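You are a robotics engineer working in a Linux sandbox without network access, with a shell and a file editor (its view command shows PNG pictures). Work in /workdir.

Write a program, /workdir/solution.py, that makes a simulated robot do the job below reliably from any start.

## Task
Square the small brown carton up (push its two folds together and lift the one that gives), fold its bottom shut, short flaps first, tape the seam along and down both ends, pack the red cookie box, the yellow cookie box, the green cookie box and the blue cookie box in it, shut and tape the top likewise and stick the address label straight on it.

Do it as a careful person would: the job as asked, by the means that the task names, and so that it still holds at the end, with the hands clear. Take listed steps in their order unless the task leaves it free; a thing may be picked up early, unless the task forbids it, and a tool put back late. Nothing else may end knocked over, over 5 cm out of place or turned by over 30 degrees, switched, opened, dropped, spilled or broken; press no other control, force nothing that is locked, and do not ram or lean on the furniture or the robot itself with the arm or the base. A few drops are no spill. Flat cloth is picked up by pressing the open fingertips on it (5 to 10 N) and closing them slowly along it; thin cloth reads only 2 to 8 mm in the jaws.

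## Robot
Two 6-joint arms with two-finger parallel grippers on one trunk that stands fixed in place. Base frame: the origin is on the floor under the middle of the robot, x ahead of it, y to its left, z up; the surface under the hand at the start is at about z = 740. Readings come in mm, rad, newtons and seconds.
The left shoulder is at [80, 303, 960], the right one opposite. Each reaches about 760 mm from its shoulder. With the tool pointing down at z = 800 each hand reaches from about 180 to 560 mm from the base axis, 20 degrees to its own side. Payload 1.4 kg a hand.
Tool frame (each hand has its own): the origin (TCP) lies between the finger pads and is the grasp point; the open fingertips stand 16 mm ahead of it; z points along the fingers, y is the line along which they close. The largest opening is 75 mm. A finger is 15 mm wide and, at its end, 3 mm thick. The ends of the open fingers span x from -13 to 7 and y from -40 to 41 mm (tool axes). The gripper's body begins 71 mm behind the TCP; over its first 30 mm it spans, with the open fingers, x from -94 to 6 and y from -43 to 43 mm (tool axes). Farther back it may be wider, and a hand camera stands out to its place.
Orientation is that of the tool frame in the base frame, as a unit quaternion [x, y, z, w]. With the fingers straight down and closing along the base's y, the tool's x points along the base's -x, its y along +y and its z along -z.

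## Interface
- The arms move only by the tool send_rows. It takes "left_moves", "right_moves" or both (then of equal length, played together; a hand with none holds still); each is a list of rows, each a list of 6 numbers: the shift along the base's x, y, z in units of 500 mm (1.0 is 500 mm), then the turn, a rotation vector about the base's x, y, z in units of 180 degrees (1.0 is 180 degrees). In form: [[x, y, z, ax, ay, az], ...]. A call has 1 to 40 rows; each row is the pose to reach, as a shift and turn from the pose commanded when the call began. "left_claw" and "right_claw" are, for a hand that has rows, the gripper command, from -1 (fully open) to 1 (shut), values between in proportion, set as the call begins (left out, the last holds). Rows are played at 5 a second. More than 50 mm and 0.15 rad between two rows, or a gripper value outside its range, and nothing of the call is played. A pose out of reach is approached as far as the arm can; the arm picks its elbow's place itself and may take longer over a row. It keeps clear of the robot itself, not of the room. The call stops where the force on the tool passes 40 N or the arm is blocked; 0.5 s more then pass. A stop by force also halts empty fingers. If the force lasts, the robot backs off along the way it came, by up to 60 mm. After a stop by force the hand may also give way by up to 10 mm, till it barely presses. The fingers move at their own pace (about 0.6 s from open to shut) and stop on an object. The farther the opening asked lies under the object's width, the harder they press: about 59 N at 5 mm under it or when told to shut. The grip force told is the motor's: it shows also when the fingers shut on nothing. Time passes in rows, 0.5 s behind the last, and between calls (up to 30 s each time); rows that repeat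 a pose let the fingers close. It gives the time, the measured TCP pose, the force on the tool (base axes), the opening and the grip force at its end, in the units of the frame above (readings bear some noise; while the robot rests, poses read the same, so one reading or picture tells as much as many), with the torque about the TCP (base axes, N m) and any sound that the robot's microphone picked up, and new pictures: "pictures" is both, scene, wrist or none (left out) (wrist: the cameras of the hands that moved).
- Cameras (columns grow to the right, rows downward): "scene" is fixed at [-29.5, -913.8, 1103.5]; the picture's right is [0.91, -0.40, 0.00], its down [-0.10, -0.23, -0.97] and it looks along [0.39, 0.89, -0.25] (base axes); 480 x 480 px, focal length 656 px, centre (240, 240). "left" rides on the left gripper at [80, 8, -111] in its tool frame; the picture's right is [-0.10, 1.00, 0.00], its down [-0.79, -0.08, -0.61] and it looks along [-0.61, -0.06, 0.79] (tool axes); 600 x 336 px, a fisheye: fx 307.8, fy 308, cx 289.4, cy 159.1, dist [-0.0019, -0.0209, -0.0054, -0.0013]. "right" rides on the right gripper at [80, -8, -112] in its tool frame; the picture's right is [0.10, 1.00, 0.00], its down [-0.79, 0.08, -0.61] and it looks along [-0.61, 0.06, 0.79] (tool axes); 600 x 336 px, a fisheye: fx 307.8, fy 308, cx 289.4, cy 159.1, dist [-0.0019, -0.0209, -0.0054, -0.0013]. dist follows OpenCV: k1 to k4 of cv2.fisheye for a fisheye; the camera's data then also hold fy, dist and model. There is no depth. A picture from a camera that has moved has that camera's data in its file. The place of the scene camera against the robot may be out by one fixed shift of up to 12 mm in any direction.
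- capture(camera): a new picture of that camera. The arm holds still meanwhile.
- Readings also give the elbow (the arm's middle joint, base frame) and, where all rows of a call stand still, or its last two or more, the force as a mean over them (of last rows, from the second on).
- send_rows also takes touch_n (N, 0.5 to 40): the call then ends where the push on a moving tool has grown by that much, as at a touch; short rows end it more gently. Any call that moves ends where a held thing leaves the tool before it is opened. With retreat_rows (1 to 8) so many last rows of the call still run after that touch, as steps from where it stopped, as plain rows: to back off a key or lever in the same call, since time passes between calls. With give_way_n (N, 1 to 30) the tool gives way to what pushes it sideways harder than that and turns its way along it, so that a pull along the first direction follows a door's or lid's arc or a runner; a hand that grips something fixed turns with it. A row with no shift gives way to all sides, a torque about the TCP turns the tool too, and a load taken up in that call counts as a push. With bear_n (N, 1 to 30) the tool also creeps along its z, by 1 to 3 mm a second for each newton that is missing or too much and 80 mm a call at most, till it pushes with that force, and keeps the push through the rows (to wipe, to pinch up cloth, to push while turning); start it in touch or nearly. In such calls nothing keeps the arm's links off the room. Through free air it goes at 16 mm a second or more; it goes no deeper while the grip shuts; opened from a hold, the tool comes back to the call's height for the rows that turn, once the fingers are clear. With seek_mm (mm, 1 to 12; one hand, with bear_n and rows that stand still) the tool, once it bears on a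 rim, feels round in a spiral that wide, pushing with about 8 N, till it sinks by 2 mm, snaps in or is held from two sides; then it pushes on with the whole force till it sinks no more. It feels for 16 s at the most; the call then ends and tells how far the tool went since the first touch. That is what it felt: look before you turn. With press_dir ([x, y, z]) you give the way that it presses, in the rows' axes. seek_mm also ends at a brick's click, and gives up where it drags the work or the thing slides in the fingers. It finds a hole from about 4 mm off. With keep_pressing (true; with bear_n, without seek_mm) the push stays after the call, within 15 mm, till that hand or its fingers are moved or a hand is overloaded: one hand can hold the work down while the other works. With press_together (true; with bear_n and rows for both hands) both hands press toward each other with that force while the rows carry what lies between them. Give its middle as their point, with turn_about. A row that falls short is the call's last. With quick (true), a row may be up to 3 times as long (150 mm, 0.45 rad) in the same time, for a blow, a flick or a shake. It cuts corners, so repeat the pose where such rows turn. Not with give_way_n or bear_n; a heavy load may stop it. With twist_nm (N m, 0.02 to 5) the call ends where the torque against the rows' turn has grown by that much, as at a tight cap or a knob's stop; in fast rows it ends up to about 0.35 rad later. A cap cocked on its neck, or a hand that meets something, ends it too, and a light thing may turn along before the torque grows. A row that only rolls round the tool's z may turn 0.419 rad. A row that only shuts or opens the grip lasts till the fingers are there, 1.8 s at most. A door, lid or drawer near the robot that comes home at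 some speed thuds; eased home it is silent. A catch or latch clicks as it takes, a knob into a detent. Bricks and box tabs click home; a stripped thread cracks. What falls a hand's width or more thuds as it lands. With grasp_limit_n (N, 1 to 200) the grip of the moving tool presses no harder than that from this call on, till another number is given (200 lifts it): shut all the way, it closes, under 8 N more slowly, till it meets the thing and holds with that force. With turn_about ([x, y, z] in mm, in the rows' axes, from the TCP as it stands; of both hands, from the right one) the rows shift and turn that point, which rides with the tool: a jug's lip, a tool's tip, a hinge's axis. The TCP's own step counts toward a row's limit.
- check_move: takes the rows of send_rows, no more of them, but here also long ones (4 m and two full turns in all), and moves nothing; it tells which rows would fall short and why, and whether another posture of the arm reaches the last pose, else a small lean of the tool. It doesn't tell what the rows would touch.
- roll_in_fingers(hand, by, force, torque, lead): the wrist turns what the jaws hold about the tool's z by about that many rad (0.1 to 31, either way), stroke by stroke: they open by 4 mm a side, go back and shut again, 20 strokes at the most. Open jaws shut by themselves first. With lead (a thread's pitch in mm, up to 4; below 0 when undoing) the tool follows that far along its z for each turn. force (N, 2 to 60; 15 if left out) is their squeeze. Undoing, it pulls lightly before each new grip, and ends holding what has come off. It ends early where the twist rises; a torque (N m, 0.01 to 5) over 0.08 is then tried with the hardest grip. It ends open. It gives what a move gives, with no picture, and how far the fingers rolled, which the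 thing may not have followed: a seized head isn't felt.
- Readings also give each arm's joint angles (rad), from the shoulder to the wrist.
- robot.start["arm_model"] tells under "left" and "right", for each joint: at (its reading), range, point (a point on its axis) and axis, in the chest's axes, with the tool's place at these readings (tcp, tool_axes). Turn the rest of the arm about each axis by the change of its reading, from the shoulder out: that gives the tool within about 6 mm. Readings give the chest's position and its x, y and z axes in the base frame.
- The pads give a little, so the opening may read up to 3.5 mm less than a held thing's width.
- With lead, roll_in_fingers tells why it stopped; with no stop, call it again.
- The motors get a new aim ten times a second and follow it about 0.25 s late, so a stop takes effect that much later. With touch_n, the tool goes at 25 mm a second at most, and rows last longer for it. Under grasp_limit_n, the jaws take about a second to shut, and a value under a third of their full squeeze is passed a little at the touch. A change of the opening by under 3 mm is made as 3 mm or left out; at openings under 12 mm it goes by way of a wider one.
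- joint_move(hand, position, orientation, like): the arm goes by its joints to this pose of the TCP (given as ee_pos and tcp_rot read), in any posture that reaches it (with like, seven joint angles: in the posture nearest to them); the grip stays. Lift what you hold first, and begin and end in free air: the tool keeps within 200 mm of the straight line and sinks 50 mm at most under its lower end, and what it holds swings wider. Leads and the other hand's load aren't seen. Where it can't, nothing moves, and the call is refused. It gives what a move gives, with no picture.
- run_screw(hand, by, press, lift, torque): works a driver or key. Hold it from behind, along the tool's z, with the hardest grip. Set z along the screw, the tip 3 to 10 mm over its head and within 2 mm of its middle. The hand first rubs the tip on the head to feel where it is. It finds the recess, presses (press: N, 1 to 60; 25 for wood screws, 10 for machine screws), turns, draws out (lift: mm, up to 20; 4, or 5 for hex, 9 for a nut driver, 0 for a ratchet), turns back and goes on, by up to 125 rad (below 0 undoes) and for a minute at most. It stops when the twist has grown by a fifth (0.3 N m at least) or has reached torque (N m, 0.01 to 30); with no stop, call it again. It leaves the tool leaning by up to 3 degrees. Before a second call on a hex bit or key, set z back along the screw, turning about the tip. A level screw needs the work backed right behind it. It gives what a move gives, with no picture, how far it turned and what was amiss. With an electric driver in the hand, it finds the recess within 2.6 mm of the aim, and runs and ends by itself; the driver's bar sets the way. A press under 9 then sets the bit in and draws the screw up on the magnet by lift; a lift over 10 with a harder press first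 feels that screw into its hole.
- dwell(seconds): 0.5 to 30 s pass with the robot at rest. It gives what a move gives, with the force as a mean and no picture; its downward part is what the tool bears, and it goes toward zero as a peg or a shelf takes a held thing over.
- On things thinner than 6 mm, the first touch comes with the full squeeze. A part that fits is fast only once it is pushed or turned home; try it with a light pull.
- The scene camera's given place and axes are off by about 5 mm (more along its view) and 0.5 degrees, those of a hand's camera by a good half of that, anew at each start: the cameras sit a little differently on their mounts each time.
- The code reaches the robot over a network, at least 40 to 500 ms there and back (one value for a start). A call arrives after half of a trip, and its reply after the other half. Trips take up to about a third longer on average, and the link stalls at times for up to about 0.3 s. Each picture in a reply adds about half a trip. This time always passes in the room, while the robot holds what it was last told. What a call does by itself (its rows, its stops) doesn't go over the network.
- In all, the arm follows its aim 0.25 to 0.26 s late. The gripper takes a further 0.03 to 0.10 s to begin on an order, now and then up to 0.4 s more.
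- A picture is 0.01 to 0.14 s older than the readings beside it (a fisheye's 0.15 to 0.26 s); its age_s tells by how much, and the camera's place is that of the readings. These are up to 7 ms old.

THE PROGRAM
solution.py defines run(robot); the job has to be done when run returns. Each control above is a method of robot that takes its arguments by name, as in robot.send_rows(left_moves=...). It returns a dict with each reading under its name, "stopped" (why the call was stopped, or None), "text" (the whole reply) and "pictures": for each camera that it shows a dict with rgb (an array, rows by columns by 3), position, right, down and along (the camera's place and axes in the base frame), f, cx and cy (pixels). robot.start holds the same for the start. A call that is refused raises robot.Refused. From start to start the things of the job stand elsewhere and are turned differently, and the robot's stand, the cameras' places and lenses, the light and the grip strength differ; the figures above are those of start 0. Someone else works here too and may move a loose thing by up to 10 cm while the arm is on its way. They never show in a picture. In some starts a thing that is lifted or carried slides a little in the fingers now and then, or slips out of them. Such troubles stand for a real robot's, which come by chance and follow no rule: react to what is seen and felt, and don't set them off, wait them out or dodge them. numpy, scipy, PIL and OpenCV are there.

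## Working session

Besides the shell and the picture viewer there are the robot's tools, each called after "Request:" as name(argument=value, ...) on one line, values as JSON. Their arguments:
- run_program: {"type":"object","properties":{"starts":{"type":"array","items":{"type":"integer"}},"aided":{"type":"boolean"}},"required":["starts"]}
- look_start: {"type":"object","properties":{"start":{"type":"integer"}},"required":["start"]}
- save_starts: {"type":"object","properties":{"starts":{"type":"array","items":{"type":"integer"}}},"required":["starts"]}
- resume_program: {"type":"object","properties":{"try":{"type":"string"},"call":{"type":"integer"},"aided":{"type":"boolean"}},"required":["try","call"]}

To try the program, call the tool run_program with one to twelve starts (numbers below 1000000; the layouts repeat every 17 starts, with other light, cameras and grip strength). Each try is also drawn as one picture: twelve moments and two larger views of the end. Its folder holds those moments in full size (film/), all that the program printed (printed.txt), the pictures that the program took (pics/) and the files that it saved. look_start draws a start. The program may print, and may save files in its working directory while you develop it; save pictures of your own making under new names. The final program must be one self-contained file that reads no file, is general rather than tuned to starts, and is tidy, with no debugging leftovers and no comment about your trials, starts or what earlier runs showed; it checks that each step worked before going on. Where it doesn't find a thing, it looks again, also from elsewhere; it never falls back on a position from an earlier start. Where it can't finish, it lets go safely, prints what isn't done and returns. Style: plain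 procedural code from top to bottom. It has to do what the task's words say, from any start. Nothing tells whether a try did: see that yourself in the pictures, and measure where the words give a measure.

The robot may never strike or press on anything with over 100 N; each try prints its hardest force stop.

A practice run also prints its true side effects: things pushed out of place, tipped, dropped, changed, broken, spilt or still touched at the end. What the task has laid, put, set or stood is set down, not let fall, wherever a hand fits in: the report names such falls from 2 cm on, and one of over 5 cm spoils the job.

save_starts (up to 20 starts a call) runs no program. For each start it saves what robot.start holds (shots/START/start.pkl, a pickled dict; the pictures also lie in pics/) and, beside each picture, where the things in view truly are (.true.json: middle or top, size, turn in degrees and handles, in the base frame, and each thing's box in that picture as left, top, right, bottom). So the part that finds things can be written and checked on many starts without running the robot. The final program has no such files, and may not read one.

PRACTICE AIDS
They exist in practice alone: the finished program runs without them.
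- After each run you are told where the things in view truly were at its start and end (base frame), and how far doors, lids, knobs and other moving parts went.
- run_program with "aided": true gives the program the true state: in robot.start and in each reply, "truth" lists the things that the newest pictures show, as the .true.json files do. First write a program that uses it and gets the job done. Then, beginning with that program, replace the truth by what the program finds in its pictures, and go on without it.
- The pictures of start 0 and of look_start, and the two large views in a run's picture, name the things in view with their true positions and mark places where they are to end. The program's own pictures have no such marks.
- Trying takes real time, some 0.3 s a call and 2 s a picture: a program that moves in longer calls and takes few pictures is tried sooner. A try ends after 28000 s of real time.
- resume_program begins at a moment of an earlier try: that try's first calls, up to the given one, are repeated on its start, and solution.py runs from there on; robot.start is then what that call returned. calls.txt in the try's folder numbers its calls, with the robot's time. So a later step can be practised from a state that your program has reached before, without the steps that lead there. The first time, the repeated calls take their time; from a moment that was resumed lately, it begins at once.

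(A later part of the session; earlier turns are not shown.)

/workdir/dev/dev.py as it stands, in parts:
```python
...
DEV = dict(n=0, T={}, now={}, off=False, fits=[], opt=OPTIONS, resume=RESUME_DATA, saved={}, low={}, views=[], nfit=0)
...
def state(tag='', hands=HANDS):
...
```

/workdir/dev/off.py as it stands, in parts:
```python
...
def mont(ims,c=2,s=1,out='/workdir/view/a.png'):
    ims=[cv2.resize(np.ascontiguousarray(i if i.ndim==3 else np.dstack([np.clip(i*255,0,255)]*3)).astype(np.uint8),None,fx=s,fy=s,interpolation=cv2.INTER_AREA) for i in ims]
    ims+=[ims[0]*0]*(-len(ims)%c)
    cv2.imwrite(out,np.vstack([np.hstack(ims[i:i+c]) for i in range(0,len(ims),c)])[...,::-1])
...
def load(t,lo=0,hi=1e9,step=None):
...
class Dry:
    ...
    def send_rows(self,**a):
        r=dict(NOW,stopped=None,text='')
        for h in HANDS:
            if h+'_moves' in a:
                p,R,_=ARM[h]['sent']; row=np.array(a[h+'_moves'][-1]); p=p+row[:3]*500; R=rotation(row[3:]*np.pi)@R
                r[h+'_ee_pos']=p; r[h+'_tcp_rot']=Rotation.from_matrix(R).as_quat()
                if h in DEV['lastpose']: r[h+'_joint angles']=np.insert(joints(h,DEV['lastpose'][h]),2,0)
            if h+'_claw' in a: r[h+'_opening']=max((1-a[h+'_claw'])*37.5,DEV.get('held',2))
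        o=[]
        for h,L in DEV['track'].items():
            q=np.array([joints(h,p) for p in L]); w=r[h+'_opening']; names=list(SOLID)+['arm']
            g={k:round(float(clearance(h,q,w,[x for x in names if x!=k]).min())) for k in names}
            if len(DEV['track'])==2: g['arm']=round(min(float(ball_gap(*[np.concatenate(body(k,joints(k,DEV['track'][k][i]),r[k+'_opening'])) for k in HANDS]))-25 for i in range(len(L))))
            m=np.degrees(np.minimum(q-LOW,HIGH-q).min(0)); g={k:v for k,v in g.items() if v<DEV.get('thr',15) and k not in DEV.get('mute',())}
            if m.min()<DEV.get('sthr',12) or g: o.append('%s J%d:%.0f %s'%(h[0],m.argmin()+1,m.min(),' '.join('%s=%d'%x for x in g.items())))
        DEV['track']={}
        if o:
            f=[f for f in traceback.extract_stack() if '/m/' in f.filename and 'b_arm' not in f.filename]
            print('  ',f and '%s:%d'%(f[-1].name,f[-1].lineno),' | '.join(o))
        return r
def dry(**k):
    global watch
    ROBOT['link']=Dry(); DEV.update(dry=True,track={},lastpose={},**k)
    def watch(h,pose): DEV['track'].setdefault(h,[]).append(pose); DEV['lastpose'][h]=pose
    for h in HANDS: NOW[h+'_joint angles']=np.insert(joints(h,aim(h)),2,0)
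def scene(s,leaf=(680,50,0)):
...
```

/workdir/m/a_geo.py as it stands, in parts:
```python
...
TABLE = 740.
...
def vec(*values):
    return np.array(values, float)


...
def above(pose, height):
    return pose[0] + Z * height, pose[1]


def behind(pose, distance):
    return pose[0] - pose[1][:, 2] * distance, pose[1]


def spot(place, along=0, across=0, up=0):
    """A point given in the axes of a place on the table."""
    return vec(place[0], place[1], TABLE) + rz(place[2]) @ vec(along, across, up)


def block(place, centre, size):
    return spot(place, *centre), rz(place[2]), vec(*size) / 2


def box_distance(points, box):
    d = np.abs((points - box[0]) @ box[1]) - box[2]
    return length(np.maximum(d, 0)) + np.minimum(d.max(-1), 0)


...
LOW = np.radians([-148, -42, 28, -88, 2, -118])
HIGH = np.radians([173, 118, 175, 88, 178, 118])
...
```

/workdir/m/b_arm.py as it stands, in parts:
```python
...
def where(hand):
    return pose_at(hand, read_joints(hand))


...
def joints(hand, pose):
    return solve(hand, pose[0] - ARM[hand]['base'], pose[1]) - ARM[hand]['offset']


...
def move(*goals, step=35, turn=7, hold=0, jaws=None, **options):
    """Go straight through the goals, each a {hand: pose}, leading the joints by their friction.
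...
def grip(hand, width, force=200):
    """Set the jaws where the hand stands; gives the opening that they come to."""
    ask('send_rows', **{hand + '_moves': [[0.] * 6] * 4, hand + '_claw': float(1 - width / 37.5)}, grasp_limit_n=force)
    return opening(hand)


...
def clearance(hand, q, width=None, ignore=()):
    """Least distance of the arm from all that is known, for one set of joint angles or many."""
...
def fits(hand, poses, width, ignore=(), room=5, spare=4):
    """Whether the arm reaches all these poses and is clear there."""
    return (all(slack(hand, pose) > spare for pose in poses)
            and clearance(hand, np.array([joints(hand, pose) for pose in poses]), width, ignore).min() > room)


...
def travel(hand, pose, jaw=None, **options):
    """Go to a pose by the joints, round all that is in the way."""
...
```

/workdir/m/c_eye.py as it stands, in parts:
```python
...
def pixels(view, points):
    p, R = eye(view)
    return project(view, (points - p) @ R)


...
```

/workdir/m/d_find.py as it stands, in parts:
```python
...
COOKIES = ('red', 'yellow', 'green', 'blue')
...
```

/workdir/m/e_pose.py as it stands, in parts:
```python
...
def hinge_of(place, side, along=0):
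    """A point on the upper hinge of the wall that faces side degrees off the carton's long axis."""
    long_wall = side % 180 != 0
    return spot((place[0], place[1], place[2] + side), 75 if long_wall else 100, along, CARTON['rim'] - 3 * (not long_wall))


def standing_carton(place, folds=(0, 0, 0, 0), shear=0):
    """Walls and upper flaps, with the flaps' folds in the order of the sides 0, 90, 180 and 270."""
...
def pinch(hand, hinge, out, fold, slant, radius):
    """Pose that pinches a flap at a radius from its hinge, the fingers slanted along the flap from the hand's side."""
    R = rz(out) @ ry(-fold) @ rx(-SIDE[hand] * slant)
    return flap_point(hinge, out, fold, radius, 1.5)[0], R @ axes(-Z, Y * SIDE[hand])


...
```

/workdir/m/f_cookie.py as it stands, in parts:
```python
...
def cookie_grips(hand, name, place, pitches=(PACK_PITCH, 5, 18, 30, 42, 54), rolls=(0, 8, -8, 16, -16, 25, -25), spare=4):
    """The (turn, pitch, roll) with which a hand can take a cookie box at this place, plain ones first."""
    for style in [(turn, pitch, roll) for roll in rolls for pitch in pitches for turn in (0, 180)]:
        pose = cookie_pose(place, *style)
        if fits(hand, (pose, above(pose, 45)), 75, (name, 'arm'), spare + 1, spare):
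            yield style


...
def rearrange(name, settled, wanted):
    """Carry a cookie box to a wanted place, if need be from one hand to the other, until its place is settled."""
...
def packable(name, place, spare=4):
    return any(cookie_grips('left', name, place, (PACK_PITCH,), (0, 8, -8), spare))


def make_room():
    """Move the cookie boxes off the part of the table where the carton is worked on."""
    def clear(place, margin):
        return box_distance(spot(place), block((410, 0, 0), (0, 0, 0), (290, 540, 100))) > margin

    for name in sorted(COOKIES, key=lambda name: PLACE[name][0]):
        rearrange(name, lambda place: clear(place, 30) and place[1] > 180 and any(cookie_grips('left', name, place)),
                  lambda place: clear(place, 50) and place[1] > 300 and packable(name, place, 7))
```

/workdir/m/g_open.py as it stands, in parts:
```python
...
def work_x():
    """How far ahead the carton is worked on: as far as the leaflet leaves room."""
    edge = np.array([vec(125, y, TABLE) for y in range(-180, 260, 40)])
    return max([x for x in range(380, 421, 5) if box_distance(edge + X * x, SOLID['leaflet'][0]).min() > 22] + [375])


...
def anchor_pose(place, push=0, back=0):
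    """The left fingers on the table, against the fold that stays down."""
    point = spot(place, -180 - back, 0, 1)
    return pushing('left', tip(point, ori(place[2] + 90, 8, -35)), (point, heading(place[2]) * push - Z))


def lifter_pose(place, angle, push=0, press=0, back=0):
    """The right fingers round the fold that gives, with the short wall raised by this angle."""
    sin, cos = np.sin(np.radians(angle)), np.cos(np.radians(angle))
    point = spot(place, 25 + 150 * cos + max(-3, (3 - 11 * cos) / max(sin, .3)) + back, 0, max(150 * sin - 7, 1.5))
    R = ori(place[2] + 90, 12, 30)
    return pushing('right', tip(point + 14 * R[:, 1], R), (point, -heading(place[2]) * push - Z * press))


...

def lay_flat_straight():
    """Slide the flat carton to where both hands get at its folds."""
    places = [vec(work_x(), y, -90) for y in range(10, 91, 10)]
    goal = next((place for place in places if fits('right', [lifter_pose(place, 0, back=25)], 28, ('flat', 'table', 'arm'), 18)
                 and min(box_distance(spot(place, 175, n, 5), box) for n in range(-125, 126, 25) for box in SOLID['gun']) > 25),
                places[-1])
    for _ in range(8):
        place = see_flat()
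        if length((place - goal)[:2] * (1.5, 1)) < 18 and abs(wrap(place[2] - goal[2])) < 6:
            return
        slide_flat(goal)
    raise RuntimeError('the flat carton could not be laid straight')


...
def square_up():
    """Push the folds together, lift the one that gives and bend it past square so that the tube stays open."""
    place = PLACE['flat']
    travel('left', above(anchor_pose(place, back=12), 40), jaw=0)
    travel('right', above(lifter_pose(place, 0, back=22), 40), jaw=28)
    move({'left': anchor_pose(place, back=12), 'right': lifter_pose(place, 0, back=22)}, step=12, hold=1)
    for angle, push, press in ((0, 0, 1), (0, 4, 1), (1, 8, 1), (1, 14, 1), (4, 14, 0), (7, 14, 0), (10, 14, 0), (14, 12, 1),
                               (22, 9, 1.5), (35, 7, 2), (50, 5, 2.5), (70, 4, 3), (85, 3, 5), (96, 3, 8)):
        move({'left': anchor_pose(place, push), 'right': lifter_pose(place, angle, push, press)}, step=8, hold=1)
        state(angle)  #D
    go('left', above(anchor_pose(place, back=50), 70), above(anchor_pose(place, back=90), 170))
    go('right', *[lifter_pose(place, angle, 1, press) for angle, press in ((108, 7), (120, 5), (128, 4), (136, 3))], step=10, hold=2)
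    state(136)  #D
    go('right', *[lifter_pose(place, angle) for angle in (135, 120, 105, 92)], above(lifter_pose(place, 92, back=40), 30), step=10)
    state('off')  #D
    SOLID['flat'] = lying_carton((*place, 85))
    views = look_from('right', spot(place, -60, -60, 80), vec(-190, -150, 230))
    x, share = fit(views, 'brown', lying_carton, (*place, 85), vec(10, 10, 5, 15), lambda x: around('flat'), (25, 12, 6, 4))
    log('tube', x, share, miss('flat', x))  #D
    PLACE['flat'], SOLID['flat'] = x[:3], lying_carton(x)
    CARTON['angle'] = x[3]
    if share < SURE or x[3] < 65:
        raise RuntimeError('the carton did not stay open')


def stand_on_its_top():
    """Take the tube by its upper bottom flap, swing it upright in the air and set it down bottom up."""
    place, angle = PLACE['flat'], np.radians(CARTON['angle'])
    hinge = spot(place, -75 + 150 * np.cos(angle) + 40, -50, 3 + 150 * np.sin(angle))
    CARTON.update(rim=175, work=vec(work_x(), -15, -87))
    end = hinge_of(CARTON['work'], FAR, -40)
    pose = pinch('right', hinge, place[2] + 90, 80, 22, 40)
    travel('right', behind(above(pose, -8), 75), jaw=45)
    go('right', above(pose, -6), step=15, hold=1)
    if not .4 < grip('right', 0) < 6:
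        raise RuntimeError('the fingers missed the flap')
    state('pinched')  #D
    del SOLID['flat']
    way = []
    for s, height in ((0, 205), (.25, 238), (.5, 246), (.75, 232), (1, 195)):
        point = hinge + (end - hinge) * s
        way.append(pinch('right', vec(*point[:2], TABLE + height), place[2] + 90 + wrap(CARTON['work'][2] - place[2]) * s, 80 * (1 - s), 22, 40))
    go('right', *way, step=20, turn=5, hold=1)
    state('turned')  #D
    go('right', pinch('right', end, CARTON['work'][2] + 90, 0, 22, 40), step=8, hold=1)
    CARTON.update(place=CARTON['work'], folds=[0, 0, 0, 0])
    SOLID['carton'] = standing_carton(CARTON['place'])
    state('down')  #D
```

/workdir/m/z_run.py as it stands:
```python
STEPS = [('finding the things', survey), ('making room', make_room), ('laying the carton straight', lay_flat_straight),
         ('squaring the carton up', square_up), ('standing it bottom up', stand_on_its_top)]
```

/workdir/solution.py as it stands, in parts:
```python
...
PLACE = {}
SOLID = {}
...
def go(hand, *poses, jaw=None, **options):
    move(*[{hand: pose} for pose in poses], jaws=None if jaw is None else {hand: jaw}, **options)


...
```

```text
#21 !  arm_model: {'left': {'at': [-0.1665, 0.17366, 0.0, 1.53624, 1.43204, 1.56539, -0.18029], 'range': [[-2.58309, 3.01942], [-1.53589, 2.05949], [0.0, 0.0], [0.03491, 3.05433], [-1.53589, 1.53589], [0.03491, 3.10669], [-2.05949, 2.05949]], 'point': [[60.0, 300.0, -40.9], [79.7, 303.3, 0.0], [79.7, 303.3, 0.0], [124.7, 310.8, 260.0], [372.2, 352.4, 285.5], [411.1, 359.0, 211.5], [372.2, 352.3, 176.2]], 'axis': [[0.0, 0.0, -1.0], [-0.1657, 0.9862, 0.0], [0.0, 0.0, 0.0], [-0.1657, 0.9862, 0.0], [-0.1657, 0.9862, 0.0], [0.9862, 0.1657, -0.0003], [-0.0006, 0.0053, 1.0]], 'slides': [False, False, False, False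, False, False, False], 'tcp': [328.3, 352.2, 45.2], 'tool_axes': [[-0.9999, 0.0138, -0.0006], [0.0139, 0.9999, -0.0053], [0.0006, -0.0053, -1.0]]}, 'right': {'at': [0.81594, 0.38659, 0.0, 1.45805, 1.31004, 1.56539, 0.8121], 'range': [[-2.58309, 3.01942], [-1.53589, 2.05949], [0.0, 0.0], [0.03491, 3.05433], [-1.53589, 1.53589], [0.03491, 3.10669], [-2.05949, 2.05949]], 'point': [[60.0, -300.0, -40.9], [73.7, -285.4, 0.0], [73.7, -285.4, 0.0], [141.9, -212.9, 244.5], [314.6, -29.3, 236.0], [341.0, -1.3, 161.5], [313.5, -30.2, 126.7]], 'axis': [[0.0, 0.0, 1.0], [-0.7283, 0.6852, 0.0], [0.0, 0.0, 0.0], [-0.7283, 0.6852, 0.0], [-0.7283, 0.6852, 0.0], [-0.6851, -0.7283, 0.0132], [-0.013, -0.0059, -0.9999]], 'slides': [False, False, False, False, False, False, False], 'tcp': [267.8, -31.2, -3.7], 'tool_axes': [[-0.9999, -0.0037, 0.013], [-0.0038, 1.0, -0.0058], [-0.013, -0.0059, -0.9999]]}} heard:
#22 !  arm_model: {'left': {'at': [-0.1665, 0.17366, 0.0, 1.53624, 1.43204, 1.56539, -0.18029], 'range': [[-2.58309, 3.01942], [-1.53589, 2.05949], [0.0, 0.0], [0.03491, 3.05433], [-1.53589, 1.53589], [0.03491, 3.10669], [-2.05949, 2.05949]], 'point': [[60.0, 300.0, -40.9], [79.7, 303.3, 0.0], [79.7, 303.3, 0.0], [124.7, 310.8, 260.0], [372.2, 352.4, 285.5], [411.1, 359.0, 211.5], [372.2, 352.3, 176.2]], 'axis': [[0.0, 0.0, -1.0], [-0.1657, 0.9862, 0.0], [0.0, 0.0, 0.0], [-0.1657, 0.9862, 0.0], [-0.1657, 0.9862, 0.0], [0.9862, 0.1657, -0.0003], [-0.0006, 0.0053, 1.0]], 'slides': [False, False, False, False, False, False, False], 'tcp': [328.3, 352.2, 45.2], 'tool_axes': [[-0.9999, 0.0138, -0.0006], [0.0139, 0.9999, -0.0053], [0.0006, -0.0053, -1.0]]}, 'right': {'at': [0.81594, 0.38659, 0.0, 1.45805, 1.31004, 1.56539, 0.8121], 'range': [[-2.58309, 3.01942], [-1.53589, 2.05949], [0.0,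 0.0], [0.03491, 3.05433], [-1.53589, 1.53589], [0.03491, 3.10669], [-2.05949, 2.05949]], 'point': [[60.0, -300.0, -40.9], [73.7, -285.4, 0.0], [73.7, -285.4, 0.0], [141.9, -212.9, 244.5], [314.6, -29.3, 236.0], [341.0, -1.3, 161.5], [313.5, -30.2, 126.7]], 'axis': [[0.0, 0.0, 1.0], [-0.7283, 0.6852, 0.0], [0.0, 0.0, 0.0], [-0.7283, 0.6852, 0.0], [-0.7283, 0.6852, 0.0], [-0.6851, -0.7283, 0.0132], [-0.013, -0.0059, -0.9999]], 'slides': [False, False, False, False, False, False, False], 'tcp': [267.8, -31.2, -3.7], 'tool_axes': [[-0.9999, -0.0037, 0.013], [-0.0038, 1.0, -0.0058], [-0.013, -0.0059, -0.9999]]}} heard:
   square_up:82 l J4:11 
#23 !  arm_model: {'left': {'at': [-0.1665, 0.17366, 0.0, 1.53624, 1.43204, 1.56539, -0.18029], 'range': [[-2.58309, 3.01942], [-1.53589, 2.05949], [0.0, 0.0], [0.03491, 3.05433], [-1.53589, 1.53589], [0.03491, 3.10669], [-2.05949, 2.05949]], 'point': [[60.0, 300.0, -40.9], [79.7, 303.3, 0.0], [79.7, 303.3, 0.0], [124.7, 310.8, 260.0], [372.2, 352.4, 285.5], [411.1, 359.0, 211.5], [372.2, 352.3, 176.2]], 'axis': [[0.0, 0.0, -1.0], [-0.1657, 0.9862, 0.0], [0.0, 0.0, 0.0], [-0.1657, 0.9862, 0.0], [-0.1657, 0.9862, 0.0], [0.9862, 0.1657, -0.0003], [-0.0006, 0.0053, 1.0]], 'slides': [False, False, False, False, False, False, False], 'tcp': [328.3, 352.2, 45.2], 'tool_axes': [[-0.9999, 0.0138, -0.0006], [0.0139, 0.9999, -0.0053], [0.0006, -0.0053, -1.0]]}, 'right': {'at': [0.81594, 0.38659, 0.0, 1.45805, 1.31004, 1.56539, 0.8121], 'range': [[-2.58309, 3.01942], [-1.53589, 2.05949], [0.0, 0.0], [0.03491, 3.05433], [-1.53589, 1.53589], [0.03491, 3.10669], [-2.05949, 2.05949]], 'point': [[60.0, -300.0, -40.9], [73.7, -285.4, 0.0], [73.7, -285.4, 0.0], [141.9, -212.9, 244.5], [314.6, -29.3, 236.0], [341.0, -1.3, 161.5], [313.5, -30.2, 126.7]],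 'axis': [[0.0, 0.0, 1.0], [-0.7283, 0.6852, 0.0], [0.0, 0.0, 0.0], [-0.7283, 0.6852, 0.0], [-0.7283, 0.6852, 0.0], [-0.6851, -0.7283, 0.0132], [-0.013, -0.0059, -0.9999]], 'slides': [False, False, False, False, False, False, False], 'tcp': [267.8, -31.2, -3.7], 'tool_axes': [[-0.9999, -0.0037, 0.013], [-0.0038, 1.0, -0.0058], [-0.013, -0.0059, -0.9999]]}} heard:
#24 !  arm_model: {'left': {'at': [-0.1665, 0.17366, 0.0, 1.53624, 1.43204, 1.56539, -0.18029], 'range': [[-2.58309, 3.01942], [-1.53589, 2.05949], [0.0, 0.0], [0.03491, 3.05433], [-1.53589, 1.53589], [0.03491, 3.10669], [-2.05949, 2.05949]], 'point': [[60.0, 300.0, -40.9], [79.7, 303.3, 0.0], [79.7, 303.3, 0.0], [124.7, 310.8, 260.0], [372.2, 352.4, 285.5], [411.1, 359.0, 211.5], [372.2, 352.3, 176.2]], 'axis': [[0.0, 0.0, -1.0], [-0.1657, 0.9862, 0.0], [0.0, 0.0, 0.0], [-0.1657, 0.9862, 0.0], [-0.1657, 0.9862, 0.0], [0.9862, 0.1657, -0.0003], [-0.0006, 0.0053, 1.0]], 'slides': [False, False, False, False, False, False, False], 'tcp': [328.3, 352.2, 45.2], 'tool_axes': [[-0.9999, 0.0138, -0.0006], [0.0139, 0.9999, -0.0053], [0.0006, -0.0053, -1.0]]}, 'right': {'at': [0.81594, 0.38659, 0.0, 1.45805, 1.31004, 1.56539, 0.8121], 'range': [[-2.58309, 3.01942], [-1.53589, 2.05949], [0.0, 0.0], [0.03491, 3.05433], [-1.53589, 1.53589], [0.03491, 3.10669], [-2.05949, 2.05949]], 'point': [[60.0, -300.0, -40.9], [73.7, -285.4, 0.0], [73.7, -285.4, 0.0], [141.9, -212.9, 244.5], [314.6, -29.3, 236.0], [341.0, -1.3, 161.5], [313.5, -30.2, 126.7]], 'axis': [[0.0, 0.0, 1.0], [-0.7283, 0.6852, 0.0], [0.0, 0.0, 0.0], [-0.7283, 0.6852, 0.0], [-0.7283, 0.6852, 0.0], [-0.6851, -0.7283, 0.0132], [-0.013, -0.0059, -0.9999]], 'slides': [False, False, False, False, False, False, False], 'tcp': [267.8, -31.2, -3.7], 'tool_axes': [[-0.9999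, -0.0037, 0.013], [-0.0038, 1.0, -0.0058], [-0.013, -0.0059, -0.9999]]}} heard:
#25 !  arm_model: {'left': {'at': [-0.1665, 0.17366, 0.0, 1.53624, 1.43204, 1.56539, -0.18029], 'range': [[-2.58309, 3.01942], [-1.53589, 2.05949], [0.0, 0.0], [0.03491, 3.05433], [-1.53589, 1.53589], [0.03491, 3.10669], [-2.05949, 2.05949]], 'point': [[60.0, 300.0, -40.9], [79.7, 303.3, 0.0], [79.7, 303.3, 0.0], [124.7, 310.8, 260.0], [372.2, 352.4, 285.5], [411.1, 359.0, 211.5], [372.2, 352.3, 176.2]], 'axis': [[0.0, 0.0, -1.0], [-0.1657, 0.9862, 0.0], [0.0, 0.0, 0.0], [-0.1657, 0.9862, 0.0], [-0.1657, 0.9862, 0.0], [0.9862, 0.1657, -0.0003], [-0.0006, 0.0053, 1.0]], 'slides': [False, False, False, False, False, False, False], 'tcp': [328.3, 352.2, 45.2], 'tool_axes': [[-0.9999, 0.0138, -0.0006], [0.0139, 0.9999, -0.0053], [0.0006, -0.0053, -1.0]]}, 'right': {'at': [0.81594, 0.38659, 0.0, 1.45805, 1.31004, 1.56539, 0.8121], 'range': [[-2.58309, 3.01942], [-1.53589, 2.05949], [0.0, 0.0], [0.03491, 3.05433], [-1.53589, 1.53589], [0.03491, 3.10669], [-2.05949, 2.05949]], 'point': [[60.0, -300.0, -40.9], [73.7, -285.4, 0.0], [73.7, -285.4, 0.0], [141.9, -212.9, 244.5], [314.6, -29.3, 236.0], [341.0, -1.3, 161.5], [313.5, -30.2, 126.7]], 'axis': [[0.0, 0.0, 1.0], [-0.7283, 0.6852, 0.0], [0.0, 0.0, 0.0], [-0.7283, 0.6852, 0.0], [-0.7283, 0.6852, 0.0], [-0.6851, -0.7283, 0.0132], [-0.013, -0.0059, -0.9999]], 'slides': [False, False, False, False, False, False, False], 'tcp': [267.8, -31.2, -3.7], 'tool_axes': [[-0.9999, -0.0037, 0.013], [-0.0038, 1.0, -0.0058], [-0.013, -0.0059, -0.9999]]}} heard:
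#26 !  arm_model: {'left': {'at': [-0.1665, 0.17366, 0.0, 1.53624, 1.43204, 1.56539, -0.18029], 'range': [[-2.58309, 3.01942], [-1.53589, 2.05949], [0.0, 0.0], [0.03491, 3.05433], [-1.53589, 1.53589], [0.03491, 3.10669], [-2.05949, 2.05949]], 'point': [[60.0, 300.0, -40.9], [79.7, 303.3, 0.0], [79.7, 303.3, 0.0], [124.7, 310.8, 260.0], [372.2, 352.4, 285.5], [411.1, 359.0, 211.5], [372.2, 352.3, 176.2]], 'axis': [[0.0, 0.0, -1.0], [-0.1657, 0.9862, 0.0], [0.0, 0.0, 0.0], [-0.1657, 0.9862, 0.0], [-0.1657, 0.9862, 0.0], [0.9862, 0.1657, -0.0003], [-0.0006, 0.0053, 1.0]], 'slides': [False, False, False, False, False, False, False], 'tcp': [328.3, 352.2, 45.2], 'tool_axes': [[-0.9999, 0.0138, -0.0006], [0.0139, 0.9999, -0.0053], [0.0006, -0.0053, -1.0]]}, 'right': {'at': [0.81594, 0.38659, 0.0, 1.45805, 1.31004, 1.56539, 0.8121], 'range': [[-2.58309, 3.01942], [-1.53589, 2.05949], [0.0, 0.0], [0.03491, 3.05433], [-1.53589, 1.53589], [0.03491, 3.10669], [-2.05949, 2.05949]], 'point': [[60.0, -300.0, -40.9], [73.7, -285.4, 0.0], [73.7, -285.4, 0.0], [141.9, -212.9, 244.5], [314.6, -29.3, 236.0], [341.0, -1.3, 161.5], [313.5, -30.2, 126.7]], 'axis': [[0.0, 0.0, 1.0], [-0.7283, 0.6852, 0.0], [0.0, 0.0, 0.0], [-0.7283, 0.6852, 0.0], [-0.7283, 0.6852, 0.0], [-0.6851, -0.7283, 0.0132], [-0.013, -0.0059, -0.9999]], 'slides': [False, False, False, False, False, False, False], 'tcp': [267.8, -31.2, -3.7], 'tool_axes': [[-0.9999, -0.0037, 0.013], [-0.0038, 1.0, -0.0058], [-0.013, -0.0059, -0.9999]]}} heard:
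#26 tube [420. 90. -90. 85.] 1 
   stand_on_its_top:104 r J5:27 trunk=-16
#27 !  arm_model: {'left': {'at': [-0.1665, 0.17366, 0.0, 1.53624, 1.43204, 1.56539, -0.18029], 'range': [[-2.58309, 3.01942], [-1.53589, 2.05949], [0.0, 0.0], [0.03491, 3.05433], [-1.53589, 1.53589], [0.03491, 3.10669], [-2.05949, 2.05949]], 'point': [[60.0, 300.0, -40.9], [79.7, 303.3, 0.0], [79.7, 303.3, 0.0], [124.7, 310.8, 260.0], [372.2, 352.4, 285.5], [411.1, 359.0, 211.5], [372.2, 352.3, 176.2]], 'axis': [[0.0, 0.0, -1.0], [-0.1657, 0.9862, 0.0], [0.0, 0.0, 0.0], [-0.1657, 0.9862, 0.0], [-0.1657, 0.9862, 0.0], [0.9862, 0.1657, -0.0003], [-0.0006, 0.0053, 1.0]], 'slides': [False, False, False, False, False, False, False], 'tcp': [328.3, 352.2, 45.2], 'tool_axes': [[-0.9999, 0.0138, -0.0006], [0.0139, 0.9999, -0.0053], [0.0006, -0.0053, -1.0]]}, 'right': {'at': [0.81594, 0.38659, 0.0, 1.45805, 1.31004, 1.56539, 0.8121], 'range': [[-2.58309, 3.01942], [-1.53589, 2.05949], [0.0, 0.0], [0.03491, 3.05433], [-1.53589, 1.53589], [0.03491, 3.10669], [-2.05949, 2.05949]], 'point': [[60.0, -300.0, -40.9], [73.7, -285.4, 0.0], [73.7, -285.4, 0.0], [141.9, -212.9, 244.5], [314.6, -29.3, 236.0], [341.0, -1.3, 161.5], [313.5, -30.2, 126.7]], 'axis': [[0.0, 0.0, 1.0], [-0.7283, 0.6852, 0.0], [0.0, 0.0, 0.0], [-0.7283, 0.6852, 0.0], [-0.7283, 0.6852, 0.0], [-0.6851, -0.7283, 0.0132], [-0.013, -0.0059, -0.9999]], 'slides': [False, False, False, False, False, False, False], 'tcp': [267.8, -31.2, -3.7], 'tool_axes': [[-0.9999, -0.0037, 0.013], [-0.0038, 1.0, -0.0058], [-0.013, -0.0059, -0.9999]]}} heard:
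   stand_on_its_top:105 r J5:29 trunk=-6
#28 !  arm_model: {'left': {'at': [-0.1665, 0.17366, 0.0, 1.53624, 1.43204, 1.56539, -0.18029], 'range': [[-2.58309, 3.01942], [-1.53589, 2.05949], [0.0, 0.0], [0.03491, 3.05433], [-1.53589, 1.53589], [0.03491, 3.10669], [-2.05949, 2.05949]], 'point': [[60.0, 300.0, -40.9], [79.7, 303.3, 0.0], [79.7, 303.3, 0.0], [124.7, 310.8, 260.0], [372.2, 352.4, 285.5], [411.1, 359.0, 211.5], [372.2, 352.3, 176.2]], 'axis': [[0.0, 0.0, -1.0], [-0.1657, 0.9862, 0.0], [0.0, 0.0, 0.0], [-0.1657, 0.9862, 0.0], [-0.1657, 0.9862, 0.0], [0.9862, 0.1657, -0.0003], [-0.0006, 0.0053, 1.0]], 'slides': [False, False, False, False, False, False, False], 'tcp': [328.3, 352.2, 45.2], 'tool_axes': [[-0.9999, 0.0138, -0.0006], [0.0139, 0.9999, -0.0053], [0.0006, -0.0053, -1.0]]}, 'right': {'at': [0.81594, 0.38659, 0.0, 1.45805, 1.31004, 1.56539, 0.8121], 'range': [[-2.58309, 3.01942], [-1.53589, 2.05949], [0.0, 0.0], [0.03491, 3.05433], [-1.53589, 1.53589], [0.03491, 3.10669], [-2.05949, 2.05949]], 'point': [[60.0, -300.0, -40.9], [73.7, -285.4, 0.0], [73.7, -285.4, 0.0], [141.9, -212.9, 244.5], [314.6, -29.3, 236.0], [341.0, -1.3, 161.5], [313.5, -30.2, 126.7]], 'axis': [[0.0, 0.0, 1.0], [-0.7283, 0.6852, 0.0], [0.0, 0.0, 0.0], [-0.7283, 0.6852, 0.0], [-0.7283, 0.6852, 0.0], [-0.6851, -0.7283, 0.0132], [-0.013, -0.0059, -0.9999]], 'slides': [False, False, False, False, False, False, False], 'tcp': [267.8, -31.2, -3.7], 'tool_axes': [[-0.9999, -0.0037, 0.013], [-0.0038, 1.0, -0.0058], [-0.013, -0.0059, -0.9999]]}} heard:
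#29 !  arm_model: {'left': {'at': [-0.1665, 0.17366, 0.0, 1.53624, 1.43204, 1.56539, -0.18029], 'range': [[-2.58309, 3.01942], [-1.53589, 2.05949], [0.0, 0.0], [0.03491, 3.05433], [-1.53589, 1.53589], [0.03491, 3.10669], [-2.05949, 2.05949]], 'point': [[60.0, 300.0, -40.9], [79.7, 303.3, 0.0], [79.7, 303.3, 0.0], [124.7, 310.8, 260.0], [372.2, 352.4, 285.5], [411.1, 359.0, 211.5], [372.2, 352.3, 176.2]], 'axis': [[0.0, 0.0, -1.0], [-0.1657, 0.9862, 0.0], [0.0, 0.0, 0.0], [-0.1657, 0.9862, 0.0], [-0.1657, 0.9862, 0.0], [0.9862, 0.1657, -0.0003], [-0.0006, 0.0053, 1.0]], 'slides': [False, False, False, False, False, False, False], 'tcp': [328.3, 352.2, 45.2], 'tool_axes': [[-0.9999, 0.0138, -0.0006], [0.0139, 0.9999, -0.0053], [0.0006, -0.0053, -1.0]]}, 'right': {'at': [0.81594, 0.38659, 0.0, 1.45805, 1.31004, 1.56539, 0.8121], 'range': [[-2.58309, 3.01942], [-1.53589, 2.05949], [0.0, 0.0], [0.03491, 3.05433], [-1.53589, 1.53589], [0.03491, 3.10669], [-2.05949, 2.05949]], 'point': [[60.0, -300.0, -40.9], [73.7, -285.4, 0.0], [73.7, -285.4, 0.0], [141.9, -212.9, 244.5], [314.6, -29.3, 236.0], [341.0, -1.3, 161.5], [313.5, -30.2, 126.7]], 'axis': [[0.0, 0.0, 1.0], [-0.7283, 0.6852, 0.0], [0.0, 0.0, 0.0], [-0.7283, 0.6852, 0.0], [-0.7283, 0.6852, 0.0], [-0.6851, -0.7283, 0.0132], [-0.013, -0.0059, -0.9999]], 'slides': [False, False, False, False, False, False, False], 'tcp': [267.8, -31.2, -3.7], 'tool_axes': [[-0.9999, -0.0037, 0.013], [-0.0038, 1.0, -0.0058], [-0.013, -0.0059, -0.9999]]}} heard:
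#29 REACH right [489.4 -42.9 982. ] [29.3 56.1 20.1 90.2 72.2 -62.2]Traceback (most recent call last):
  File "/tmp/a.py", line 8, in <module>
    lay_flat_straight(); print(PLACE['flat']); square_up(); stand_on_its_top()
                                                            ~~~~~~~~~~~~~~~~^^
  File "/workdir/m/g_open.py", line 114, in stand_on_its_top
    go('right', *way, step=20, turn=5, hold=1)
    ~~^^^^^^^^^^^^^^^^^^^^^^^^^^^^^^^^^^^^^^^^
  File "/workdir/m/b_arm.py", line 125, in go
    move(*[{hand: pose} for pose in poses], jaws=None if jaw is None else {hand: jaw}, **options)
    ~~~~^^^^^^^^^^^^^^^^^^^^^^^^^^^^^^^^^^^^^^^^^^^^^^^^^^^^^^^^^^^^^^^^^^^^^^^^^^^^^^^^^^^^^^^^^
  File "/workdir/m/b_arm.py", line 99, in move
    raise RuntimeError(f'a pose lies out of the {h} arm\'s reach')
RuntimeError: a pose lies out of the right arm's reach
```

```bash
cd /workdir && sed -i "s/r=dict(NOW,stopped=None,text='')/r={k:v for k,v in NOW.items() if k.startswith(('left_','right_','t'))}; r.update(stopped=None,text='')/" dev/off.py && cat > tools/o <<'E'
#!/bin/bash
# run an offline script with capped output
python3 ${1:-/tmp/a.py} 2>&1 | cut -c1-${W:-190} | head -${N:-45}
E
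chmod +x tools/o
cat > /tmp/a.py <<'E'
exec(open('/workdir/dev/off.py').read())
scene(6,(690,50,0)); del SOLID['flat']
def ev(h,L,w=2,ig=('arm',)):
    q=np.array([joints(h,p) for p in L]); m=np.degrees(np.minimum(q-LOW,HIGH-q).min(0)); return 'J%d:%3.0f c%3.0f'%(m.argmin()+1,m.min(),clearance(h,q,w,ig).min())
CARTON['rim']=175
for x in (390,420):
  for slant in (22,35,45,55):
    o=''
    for along in (-20,-50):
        place=vec(x,-55,-90); hinge=spot(place,-62-along,-50,153); end=hinge_of(vec(x,-15,-90),FAR,along)
        P=pinch('right',hinge,0,80,slant,40)
        way=[pinch('right',vec(*(hinge+(end-hinge)*t)[:2],TABLE+z),0,80*(1-s),slant,40) for s,t,z in ((0,0,205),(.25,.05,238),(.5,.15,246),(.75,.35,232),(1,.7,190),(1,1,185),(1,1,175))]
        o+=' | '+ev('right',[behind(P,75),P],45)+' '+ev('right',way[:-2])+' '+ev('right',way[-2:])
    print('turn',x,slant,o)
for rim in (175,103):
  CARTON['rim']=rim
  for x in (390,420):
    for a in (-97,-90,-83):
        print('B',rim,x,a,' | '.join(ev('right',[pinch('right',hinge_of((x,-15,a),FAR,-94),a+90,f,sl,58) for f in (0,20,40,55)])+' '+ev('right',[pinch('right',hinge_of((x,-15,a),FAR,-94),a+90,80,sl,58)]) for sl in (55,65,75)))
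E
tools/o
```

```text
turn 390 22  | J4: 14 c-33 J4: 15 c 25 J4:  7 c171 | J3:  8 c-13 J4: 16 c 31 J4: 10 c155
turn 390 35  | J4: -3 c -4 J3: 16 c 46 J4: 23 c173 | J4:-12 c -4 J3:  9 c 50 J4: 22 c157
turn 390 45  | J4:-24 c -3 J3: 11 c 50 J4: 33 c158 | J4:-48 c -3 J3:  5 c 50 J4: 31 c158
turn 390 55  | J4:-48 c -5 J3:  7 c 50 J5: 38 c131 | J4:-88 c-39 J3:  2 c 50 J5: 36 c131
turn 420 22  | J4: 13 c -1 J4:  7 c 55 J3:-14 c143 | J4:  7 c  1 J4: 10 c 59 J3:-14 c146
turn 420 35  | J4: -5 c  1 J3: 18 c 61 J3: 14 c175 | J4:-13 c  1 J3: 12 c 61 J4: 15 c160
turn 420 45  | J4:-21 c  1 J3: 14 c 60 J4: 27 c158 | J4:-36 c  1 J3:  8 c 60 J4: 25 c158
turn 420 55  | J4:-34 c  3 J4: 10 c 60 J5: 37 c132 | J4:-51 c  3 J3:  6 c 60 J4: 35 c131
B 175 390 -97 J3: 22 c127 J4: -2 c 38 | J3: 22 c112 J4: -4 c 38 | J5: 17 c 97 J4: -4 c 43
B 175 390 -90 J3: 27 c127 J4:  2 c 46 | J5: 24 c112 J4:  2 c 51 | J5: 14 c 97 J4:  3 c 63
B 175 390 -83 J4: 17 c126 J4:  7 c 59 | J4: 19 c111 J4:  9 c 72 | J5: 13 c 97 J4: 13 c 89
B 175 420 -97 J3: 28 c127 J4:  2 c 48 | J5: 27 c112 J4:  1 c 53 | J5: 17 c 95 J4:  1 c 63
B 175 420 -90 J4: 26 c124 J4:  6 c 61 | J5: 24 c108 J4:  7 c 72 | J5: 14 c 97 J4:  8 c 87
B 175 420 -83 J4:  9 c122 J4: 11 c 80 | J4: 11 c110 J4: 14 c 91 | J4: 10 c 97 J5: 12 c 89
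B 103 390 -97 J3: 17 c 55 J4:-29 c-26 | J3: 17 c 40 J4:-29 c-12 | J4: 13 c 25 J4:-26 c  8
B 103 390 -90 J3: 21 c 55 J4:-23 c -5 | J3: 24 c 40 J4:-20 c 13 | J5: 14 c 25 J4:-16 c 17
B 103 390 -83 J3: 28 c 55 J4:-15 c 20 | J5: 23 c 40 J4:-11 c 19 | J5: 13 c 25 J4: -4 c 17
B 103 420 -97 J3: 23 c 55 J4:-21 c  2 | J3: 24 c 40 J4:-20 c 17 | J5: 17 c 25 J4:-18 c 17
B 103 420 -90 J3: 28 c 55 J4:-15 c 21 | J5: 24 c 40 J4:-12 c 19 | J5: 14 c 25 J4: -9 c 17
B 103 420 -83 J4: 26 c 55 J4: -8 c 21 | J5: 23 c 40 J4: -4 c 19 | J5: 12 c 25 J4:  2 c 17
```

```bash
cd /workdir && python3 - <<'E'
s=open('m/g_open.py').read()
s=s.replace('''def lay_flat_straight():
    """Slide the flat carton to where both hands get at its folds."""
    places = [vec(work_x(), y, -90) for y in range(10, 91, 10)]
    goal = next((place for place in places if fits('right', [lifter_pose(place, 0, back=25)], 28, ('flat', 'table', 'arm'), 18)
                 and min(box_distance(spot(place, 175, n, 5), box) for n in range(-125, 126, 25) for box in SOLID['gun']) > 25),
                places[-1])
''','''def opening_place():
    """A place for the flat carton at which the right hand is clear of the tape gun."""
    places = [vec(work_x(), y, -90) for y in range(0, 121, 10)]
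    ignore = COOKIES + ('flat', 'table', 'arm')
    return next((place for place in places if fits('right', [lifter_pose(place, 0, back=25)], 28, ignore, 6)), places[-1])


def lay_flat_straight():
    """Clear the cookie boxes away and slide the flat carton to where both hands get at its folds."""
    goal = opening_place()
    make_room([block((410, 0, 0), (0, 0, 0), (280, 520, 100)), block(goal, (0, 0, 0), (360, 260, 100)),
               block(goal, (-220, 15, 0), (100, 130, 100))])
''')
a=s.index("    for angle, push, press in ((0, 0, 1)"); b=s.index("    go('left', above(anchor_pose(place, back=50)")
s=s[:a]+'''    start, end = place, vec(work_x(), -55, -90)
    for angle, push, press in ((0, 0, 1), (0, 4, 1), (1, 8, 1), (1, 14, 1), (4, 14, 0), (7, 14, 0), (10, 14, 0), (14, 12, 1),
                               (22, 9, 1.5), (35, 7, 2), (50, 5, 2.5), (70, 4, 3), (85, 3, 5), (96, 3, 8)):
        place = start + (end - start) * np.interp(angle, (14, 35, 70), (0, .3, 1))
        move({'left': anchor_pose(place, push), 'right': lifter_pose(place, angle, push, press)}, step=8, hold=1)
        state(angle)  #D
'''+s[b:]
s=s.replace("back=22","back=18")
a=s.index("def stand_on_its_top")
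s=s[:a]+'''def stand_on_its_top():
    """Take the tube by its upper bottom flap, swing it upright in the air and set it down bottom up."""
    place, angle = PLACE['flat'], np.radians(CARTON['angle'])
    hinge = spot(place, 150 * np.cos(angle) - 50, -50, 3 + 150 * np.sin(angle))
    CARTON.update(rim=175, place=vec(395, -20, -90), folds=[0, 0, 0, 0])
    end = hinge_of(CARTON['place'], FAR, -25)
    pose = pinch('right', hinge, place[2] + 90, 76, 26, 40)
    travel('right', behind(above(pose, -12), 68), jaw=50)
    go('right', above(pose, -8), step=15, hold=1)
    if not .4 < grip('right', 0) < 6:
        raise RuntimeError('the fingers missed the flap')
    state('pinched')  #D
    del SOLID['flat']
    go('right', *[pinch('right', vec(*(hinge + (end - hinge) * s)[:2], TABLE + height), (place[2] + 90) * (1 - s), lean, 26, 40)
                  for lean, s, height in ((76, 0, 208), (58, .05, 238), (39, .2, 244), (20, .5, 230), (0, 1, 192))], step=20, turn=5, hold=1)
    state('turned')  #D
    go('right', pinch('right', end, 0, 0, 26, 40), step=8, hold=1)
    SOLID['carton'] = standing_carton(CARTON['place'])
    state('down')  #D


'''
open('m/g_open.py','w').write(s)
s=open('m/f_cookie.py').read()
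a=s.index("def make_room")
s=s[:a]+'''def make_room(zone):
    """Move the cookie boxes out of these boxes, to where the left hand gets at them."""
    def clear(place, margin):
        return min(box_distance(spot(place, u), box) for box in zone for u in (-18, 18)) > margin

    for name in sorted(COOKIES, key=lambda name: PLACE[name][0]):
        rearrange(name, lambda place: clear(place, 27) and place[1] > 180 and any(cookie_grips('left', name, place)),
                  lambda place: clear(place, 42) and place[1] > 280 and packable(name, place, 7))


'''
open('m/f_cookie.py','w').write(s)
s=open('m/z_run.py').read().replace(" ('making room', make_room),","")
open('m/z_run.py','w').write(s)
E
cat > /tmp/a.py <<'E'
exec(open('/workdir/dev/off.py').read())
def see_flat(): return PLACE['flat']
def look(h): return None
def find(*a): return 1
def fit(views,c,shape,start,*a): return vec(*start),1
def truth(n): return ''
for s,leaf in ((6,(720,0,0)),(4,(820,100,0)),(13,(650,-76,0)),(16,(830,100,0))):
    scene(s,leaf); dry(mute=('table','flat')+COOKIES,held=52,sthr=8,thr=8); print('start',s,work_x()); t=time.time()
    try:
        lay_flat_straight(); print(PLACE['flat'],time.time()-t); DEV['held']=2
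        if s in (6,13): square_up(); stand_on_its_top()
    except RuntimeError as e: print(e)
E
N=70 tools/o | grep -v took
```

```text
start 6 420
#0 carry yellow [368. 337. -101.] left (0, -8, 0) [413. 435.5 5.3]
#9 carry blue [510. 350. -75.] left (0, -8, 0) [435.6 341.8 94.3]
#18 carry blue [435.6 341.8 94.3] left (0, -8, 0) [435.6 341.8 94.3]
#27 carry blue [435.6 341.8 94.3] left (0, -8, 0) [435.6 341.8 94.3]
#36 carry blue [435.6 341.8 94.3] left (0, -8, 0) [435.6 341.8 94.3]
#45 carry blue [435.6 341.8 94.3] left (0, -8, 0) [435.6 341.8 94.3]
#54 carry blue [435.6 341.8 94.3] left (0, -8, 0) [435.6 341.8 94.3]
the blue cookie box could not be moved to a good place
start 4 420
#63 carry yellow [543. 223. 1.] left (0, 5, 0) [526.7 348.4 113.3]
#72 carry blue [632. -95. -161.] right (180, 42, 0) [434.1 245.7 45.2]
   rearrange:77 r J3:4 arm=7
   rearrange:78 r J3:6 
   rearrange:82 r J3:4 arm=7
#81 carry blue [434.1 245.7 45.2] left (0, -8, 0) [396. 270. 169.1]
#90 carry blue [396. 270. 169.1] left (180, -8, 0) [396. 270. 169.1]
#99 carry blue [396. 270. 169.1] left (180, -8, 0) [396. 270. 169.1]
#108 carry blue [396. 270. 169.1] left (180, -8, 0) [396. 270. 169.1]
#117 carry blue [396. 270. 169.1] left (180, -8, 0) [396. 270. 169.1]
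the blue cookie box could not be moved to a good place
start 13 395
#126 carry yellow [232. 238. 28.] left (0, -8, 0) [329.2 241.8 53.2]
#135 carry yellow [329.2 241.8 53.2] left (0, -8, 0) [329.2 241.8 53.2]
#144 carry yellow [329.2 241.8 53.2] left (0, -8, 0) [329.2 241.8 53.2]
#153 carry yellow [329.2 241.8 53.2] left (0, -8, 0) [329.2 241.8 53.2]
#162 carry yellow [329.2 241.8 53.2] left (0, -8, 0) [329.2 241.8 53.2]
#171 carry yellow [329.2 241.8 53.2] left (0, -8, 0) [329.2 241.8 53.2]
the yellow cookie box could not be moved to a good place
start 16 420
#180 carry green [387. 268. 102.] left (0, -8, 0) [399.6 351.4 98.2]
#189 carry green [399.6 351.4 98.2] left (0, -8, 0) [399.6 351.4 98.2]
#198 carry green [399.6 351.4 98.2] left (0, -8, 0) [399.6 351.4 98.2]
#207 carry green [399.6 351.4 98.2] left (0, -8, 0) [399.6 351.4 98.2]
#216 carry green [399.6 351.4 98.2] left (0, -8, 0) [399.6 351.4 98.2]
#225 carry green [399.6 351.4 98.2] left (0, -8, 0) [399.6 351.4 98.2]
the green cookie box could not be moved to a good place
```

```bash
cd /workdir && cat > /tmp/a.py <<'E'
exec(open('/workdir/dev/off.py').read())
ims=[]
for t in ('090_start0','091_start2','091_start13','091_start15'):
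    V=load(t); g=np.stack(np.meshgrid(np.arange(900,-150,-4),np.arange(850,-750,-4),[TABLE],indexing='ij'),-1)[:,:,0]
    at=[pixels(v,g).astype(np.float32) for v in V]
    S=np.array([np.where(cv2.remap(v['open'],a,None,1)[...,None]>.9,cv2.remap(v['rgb'],a,None,1),np.nan) for v,a in zip(V,at)],np.float32)
    ims.append(np.nan_to_num(np.nanmedian(S,0)).astype(np.uint8))
mont(ims,2)
E
tools/o | grep -v -i warn
```

```text
  ims.append(np.nan_to_num(np.nanmedian(S,0)).astype(np.uint8))
```

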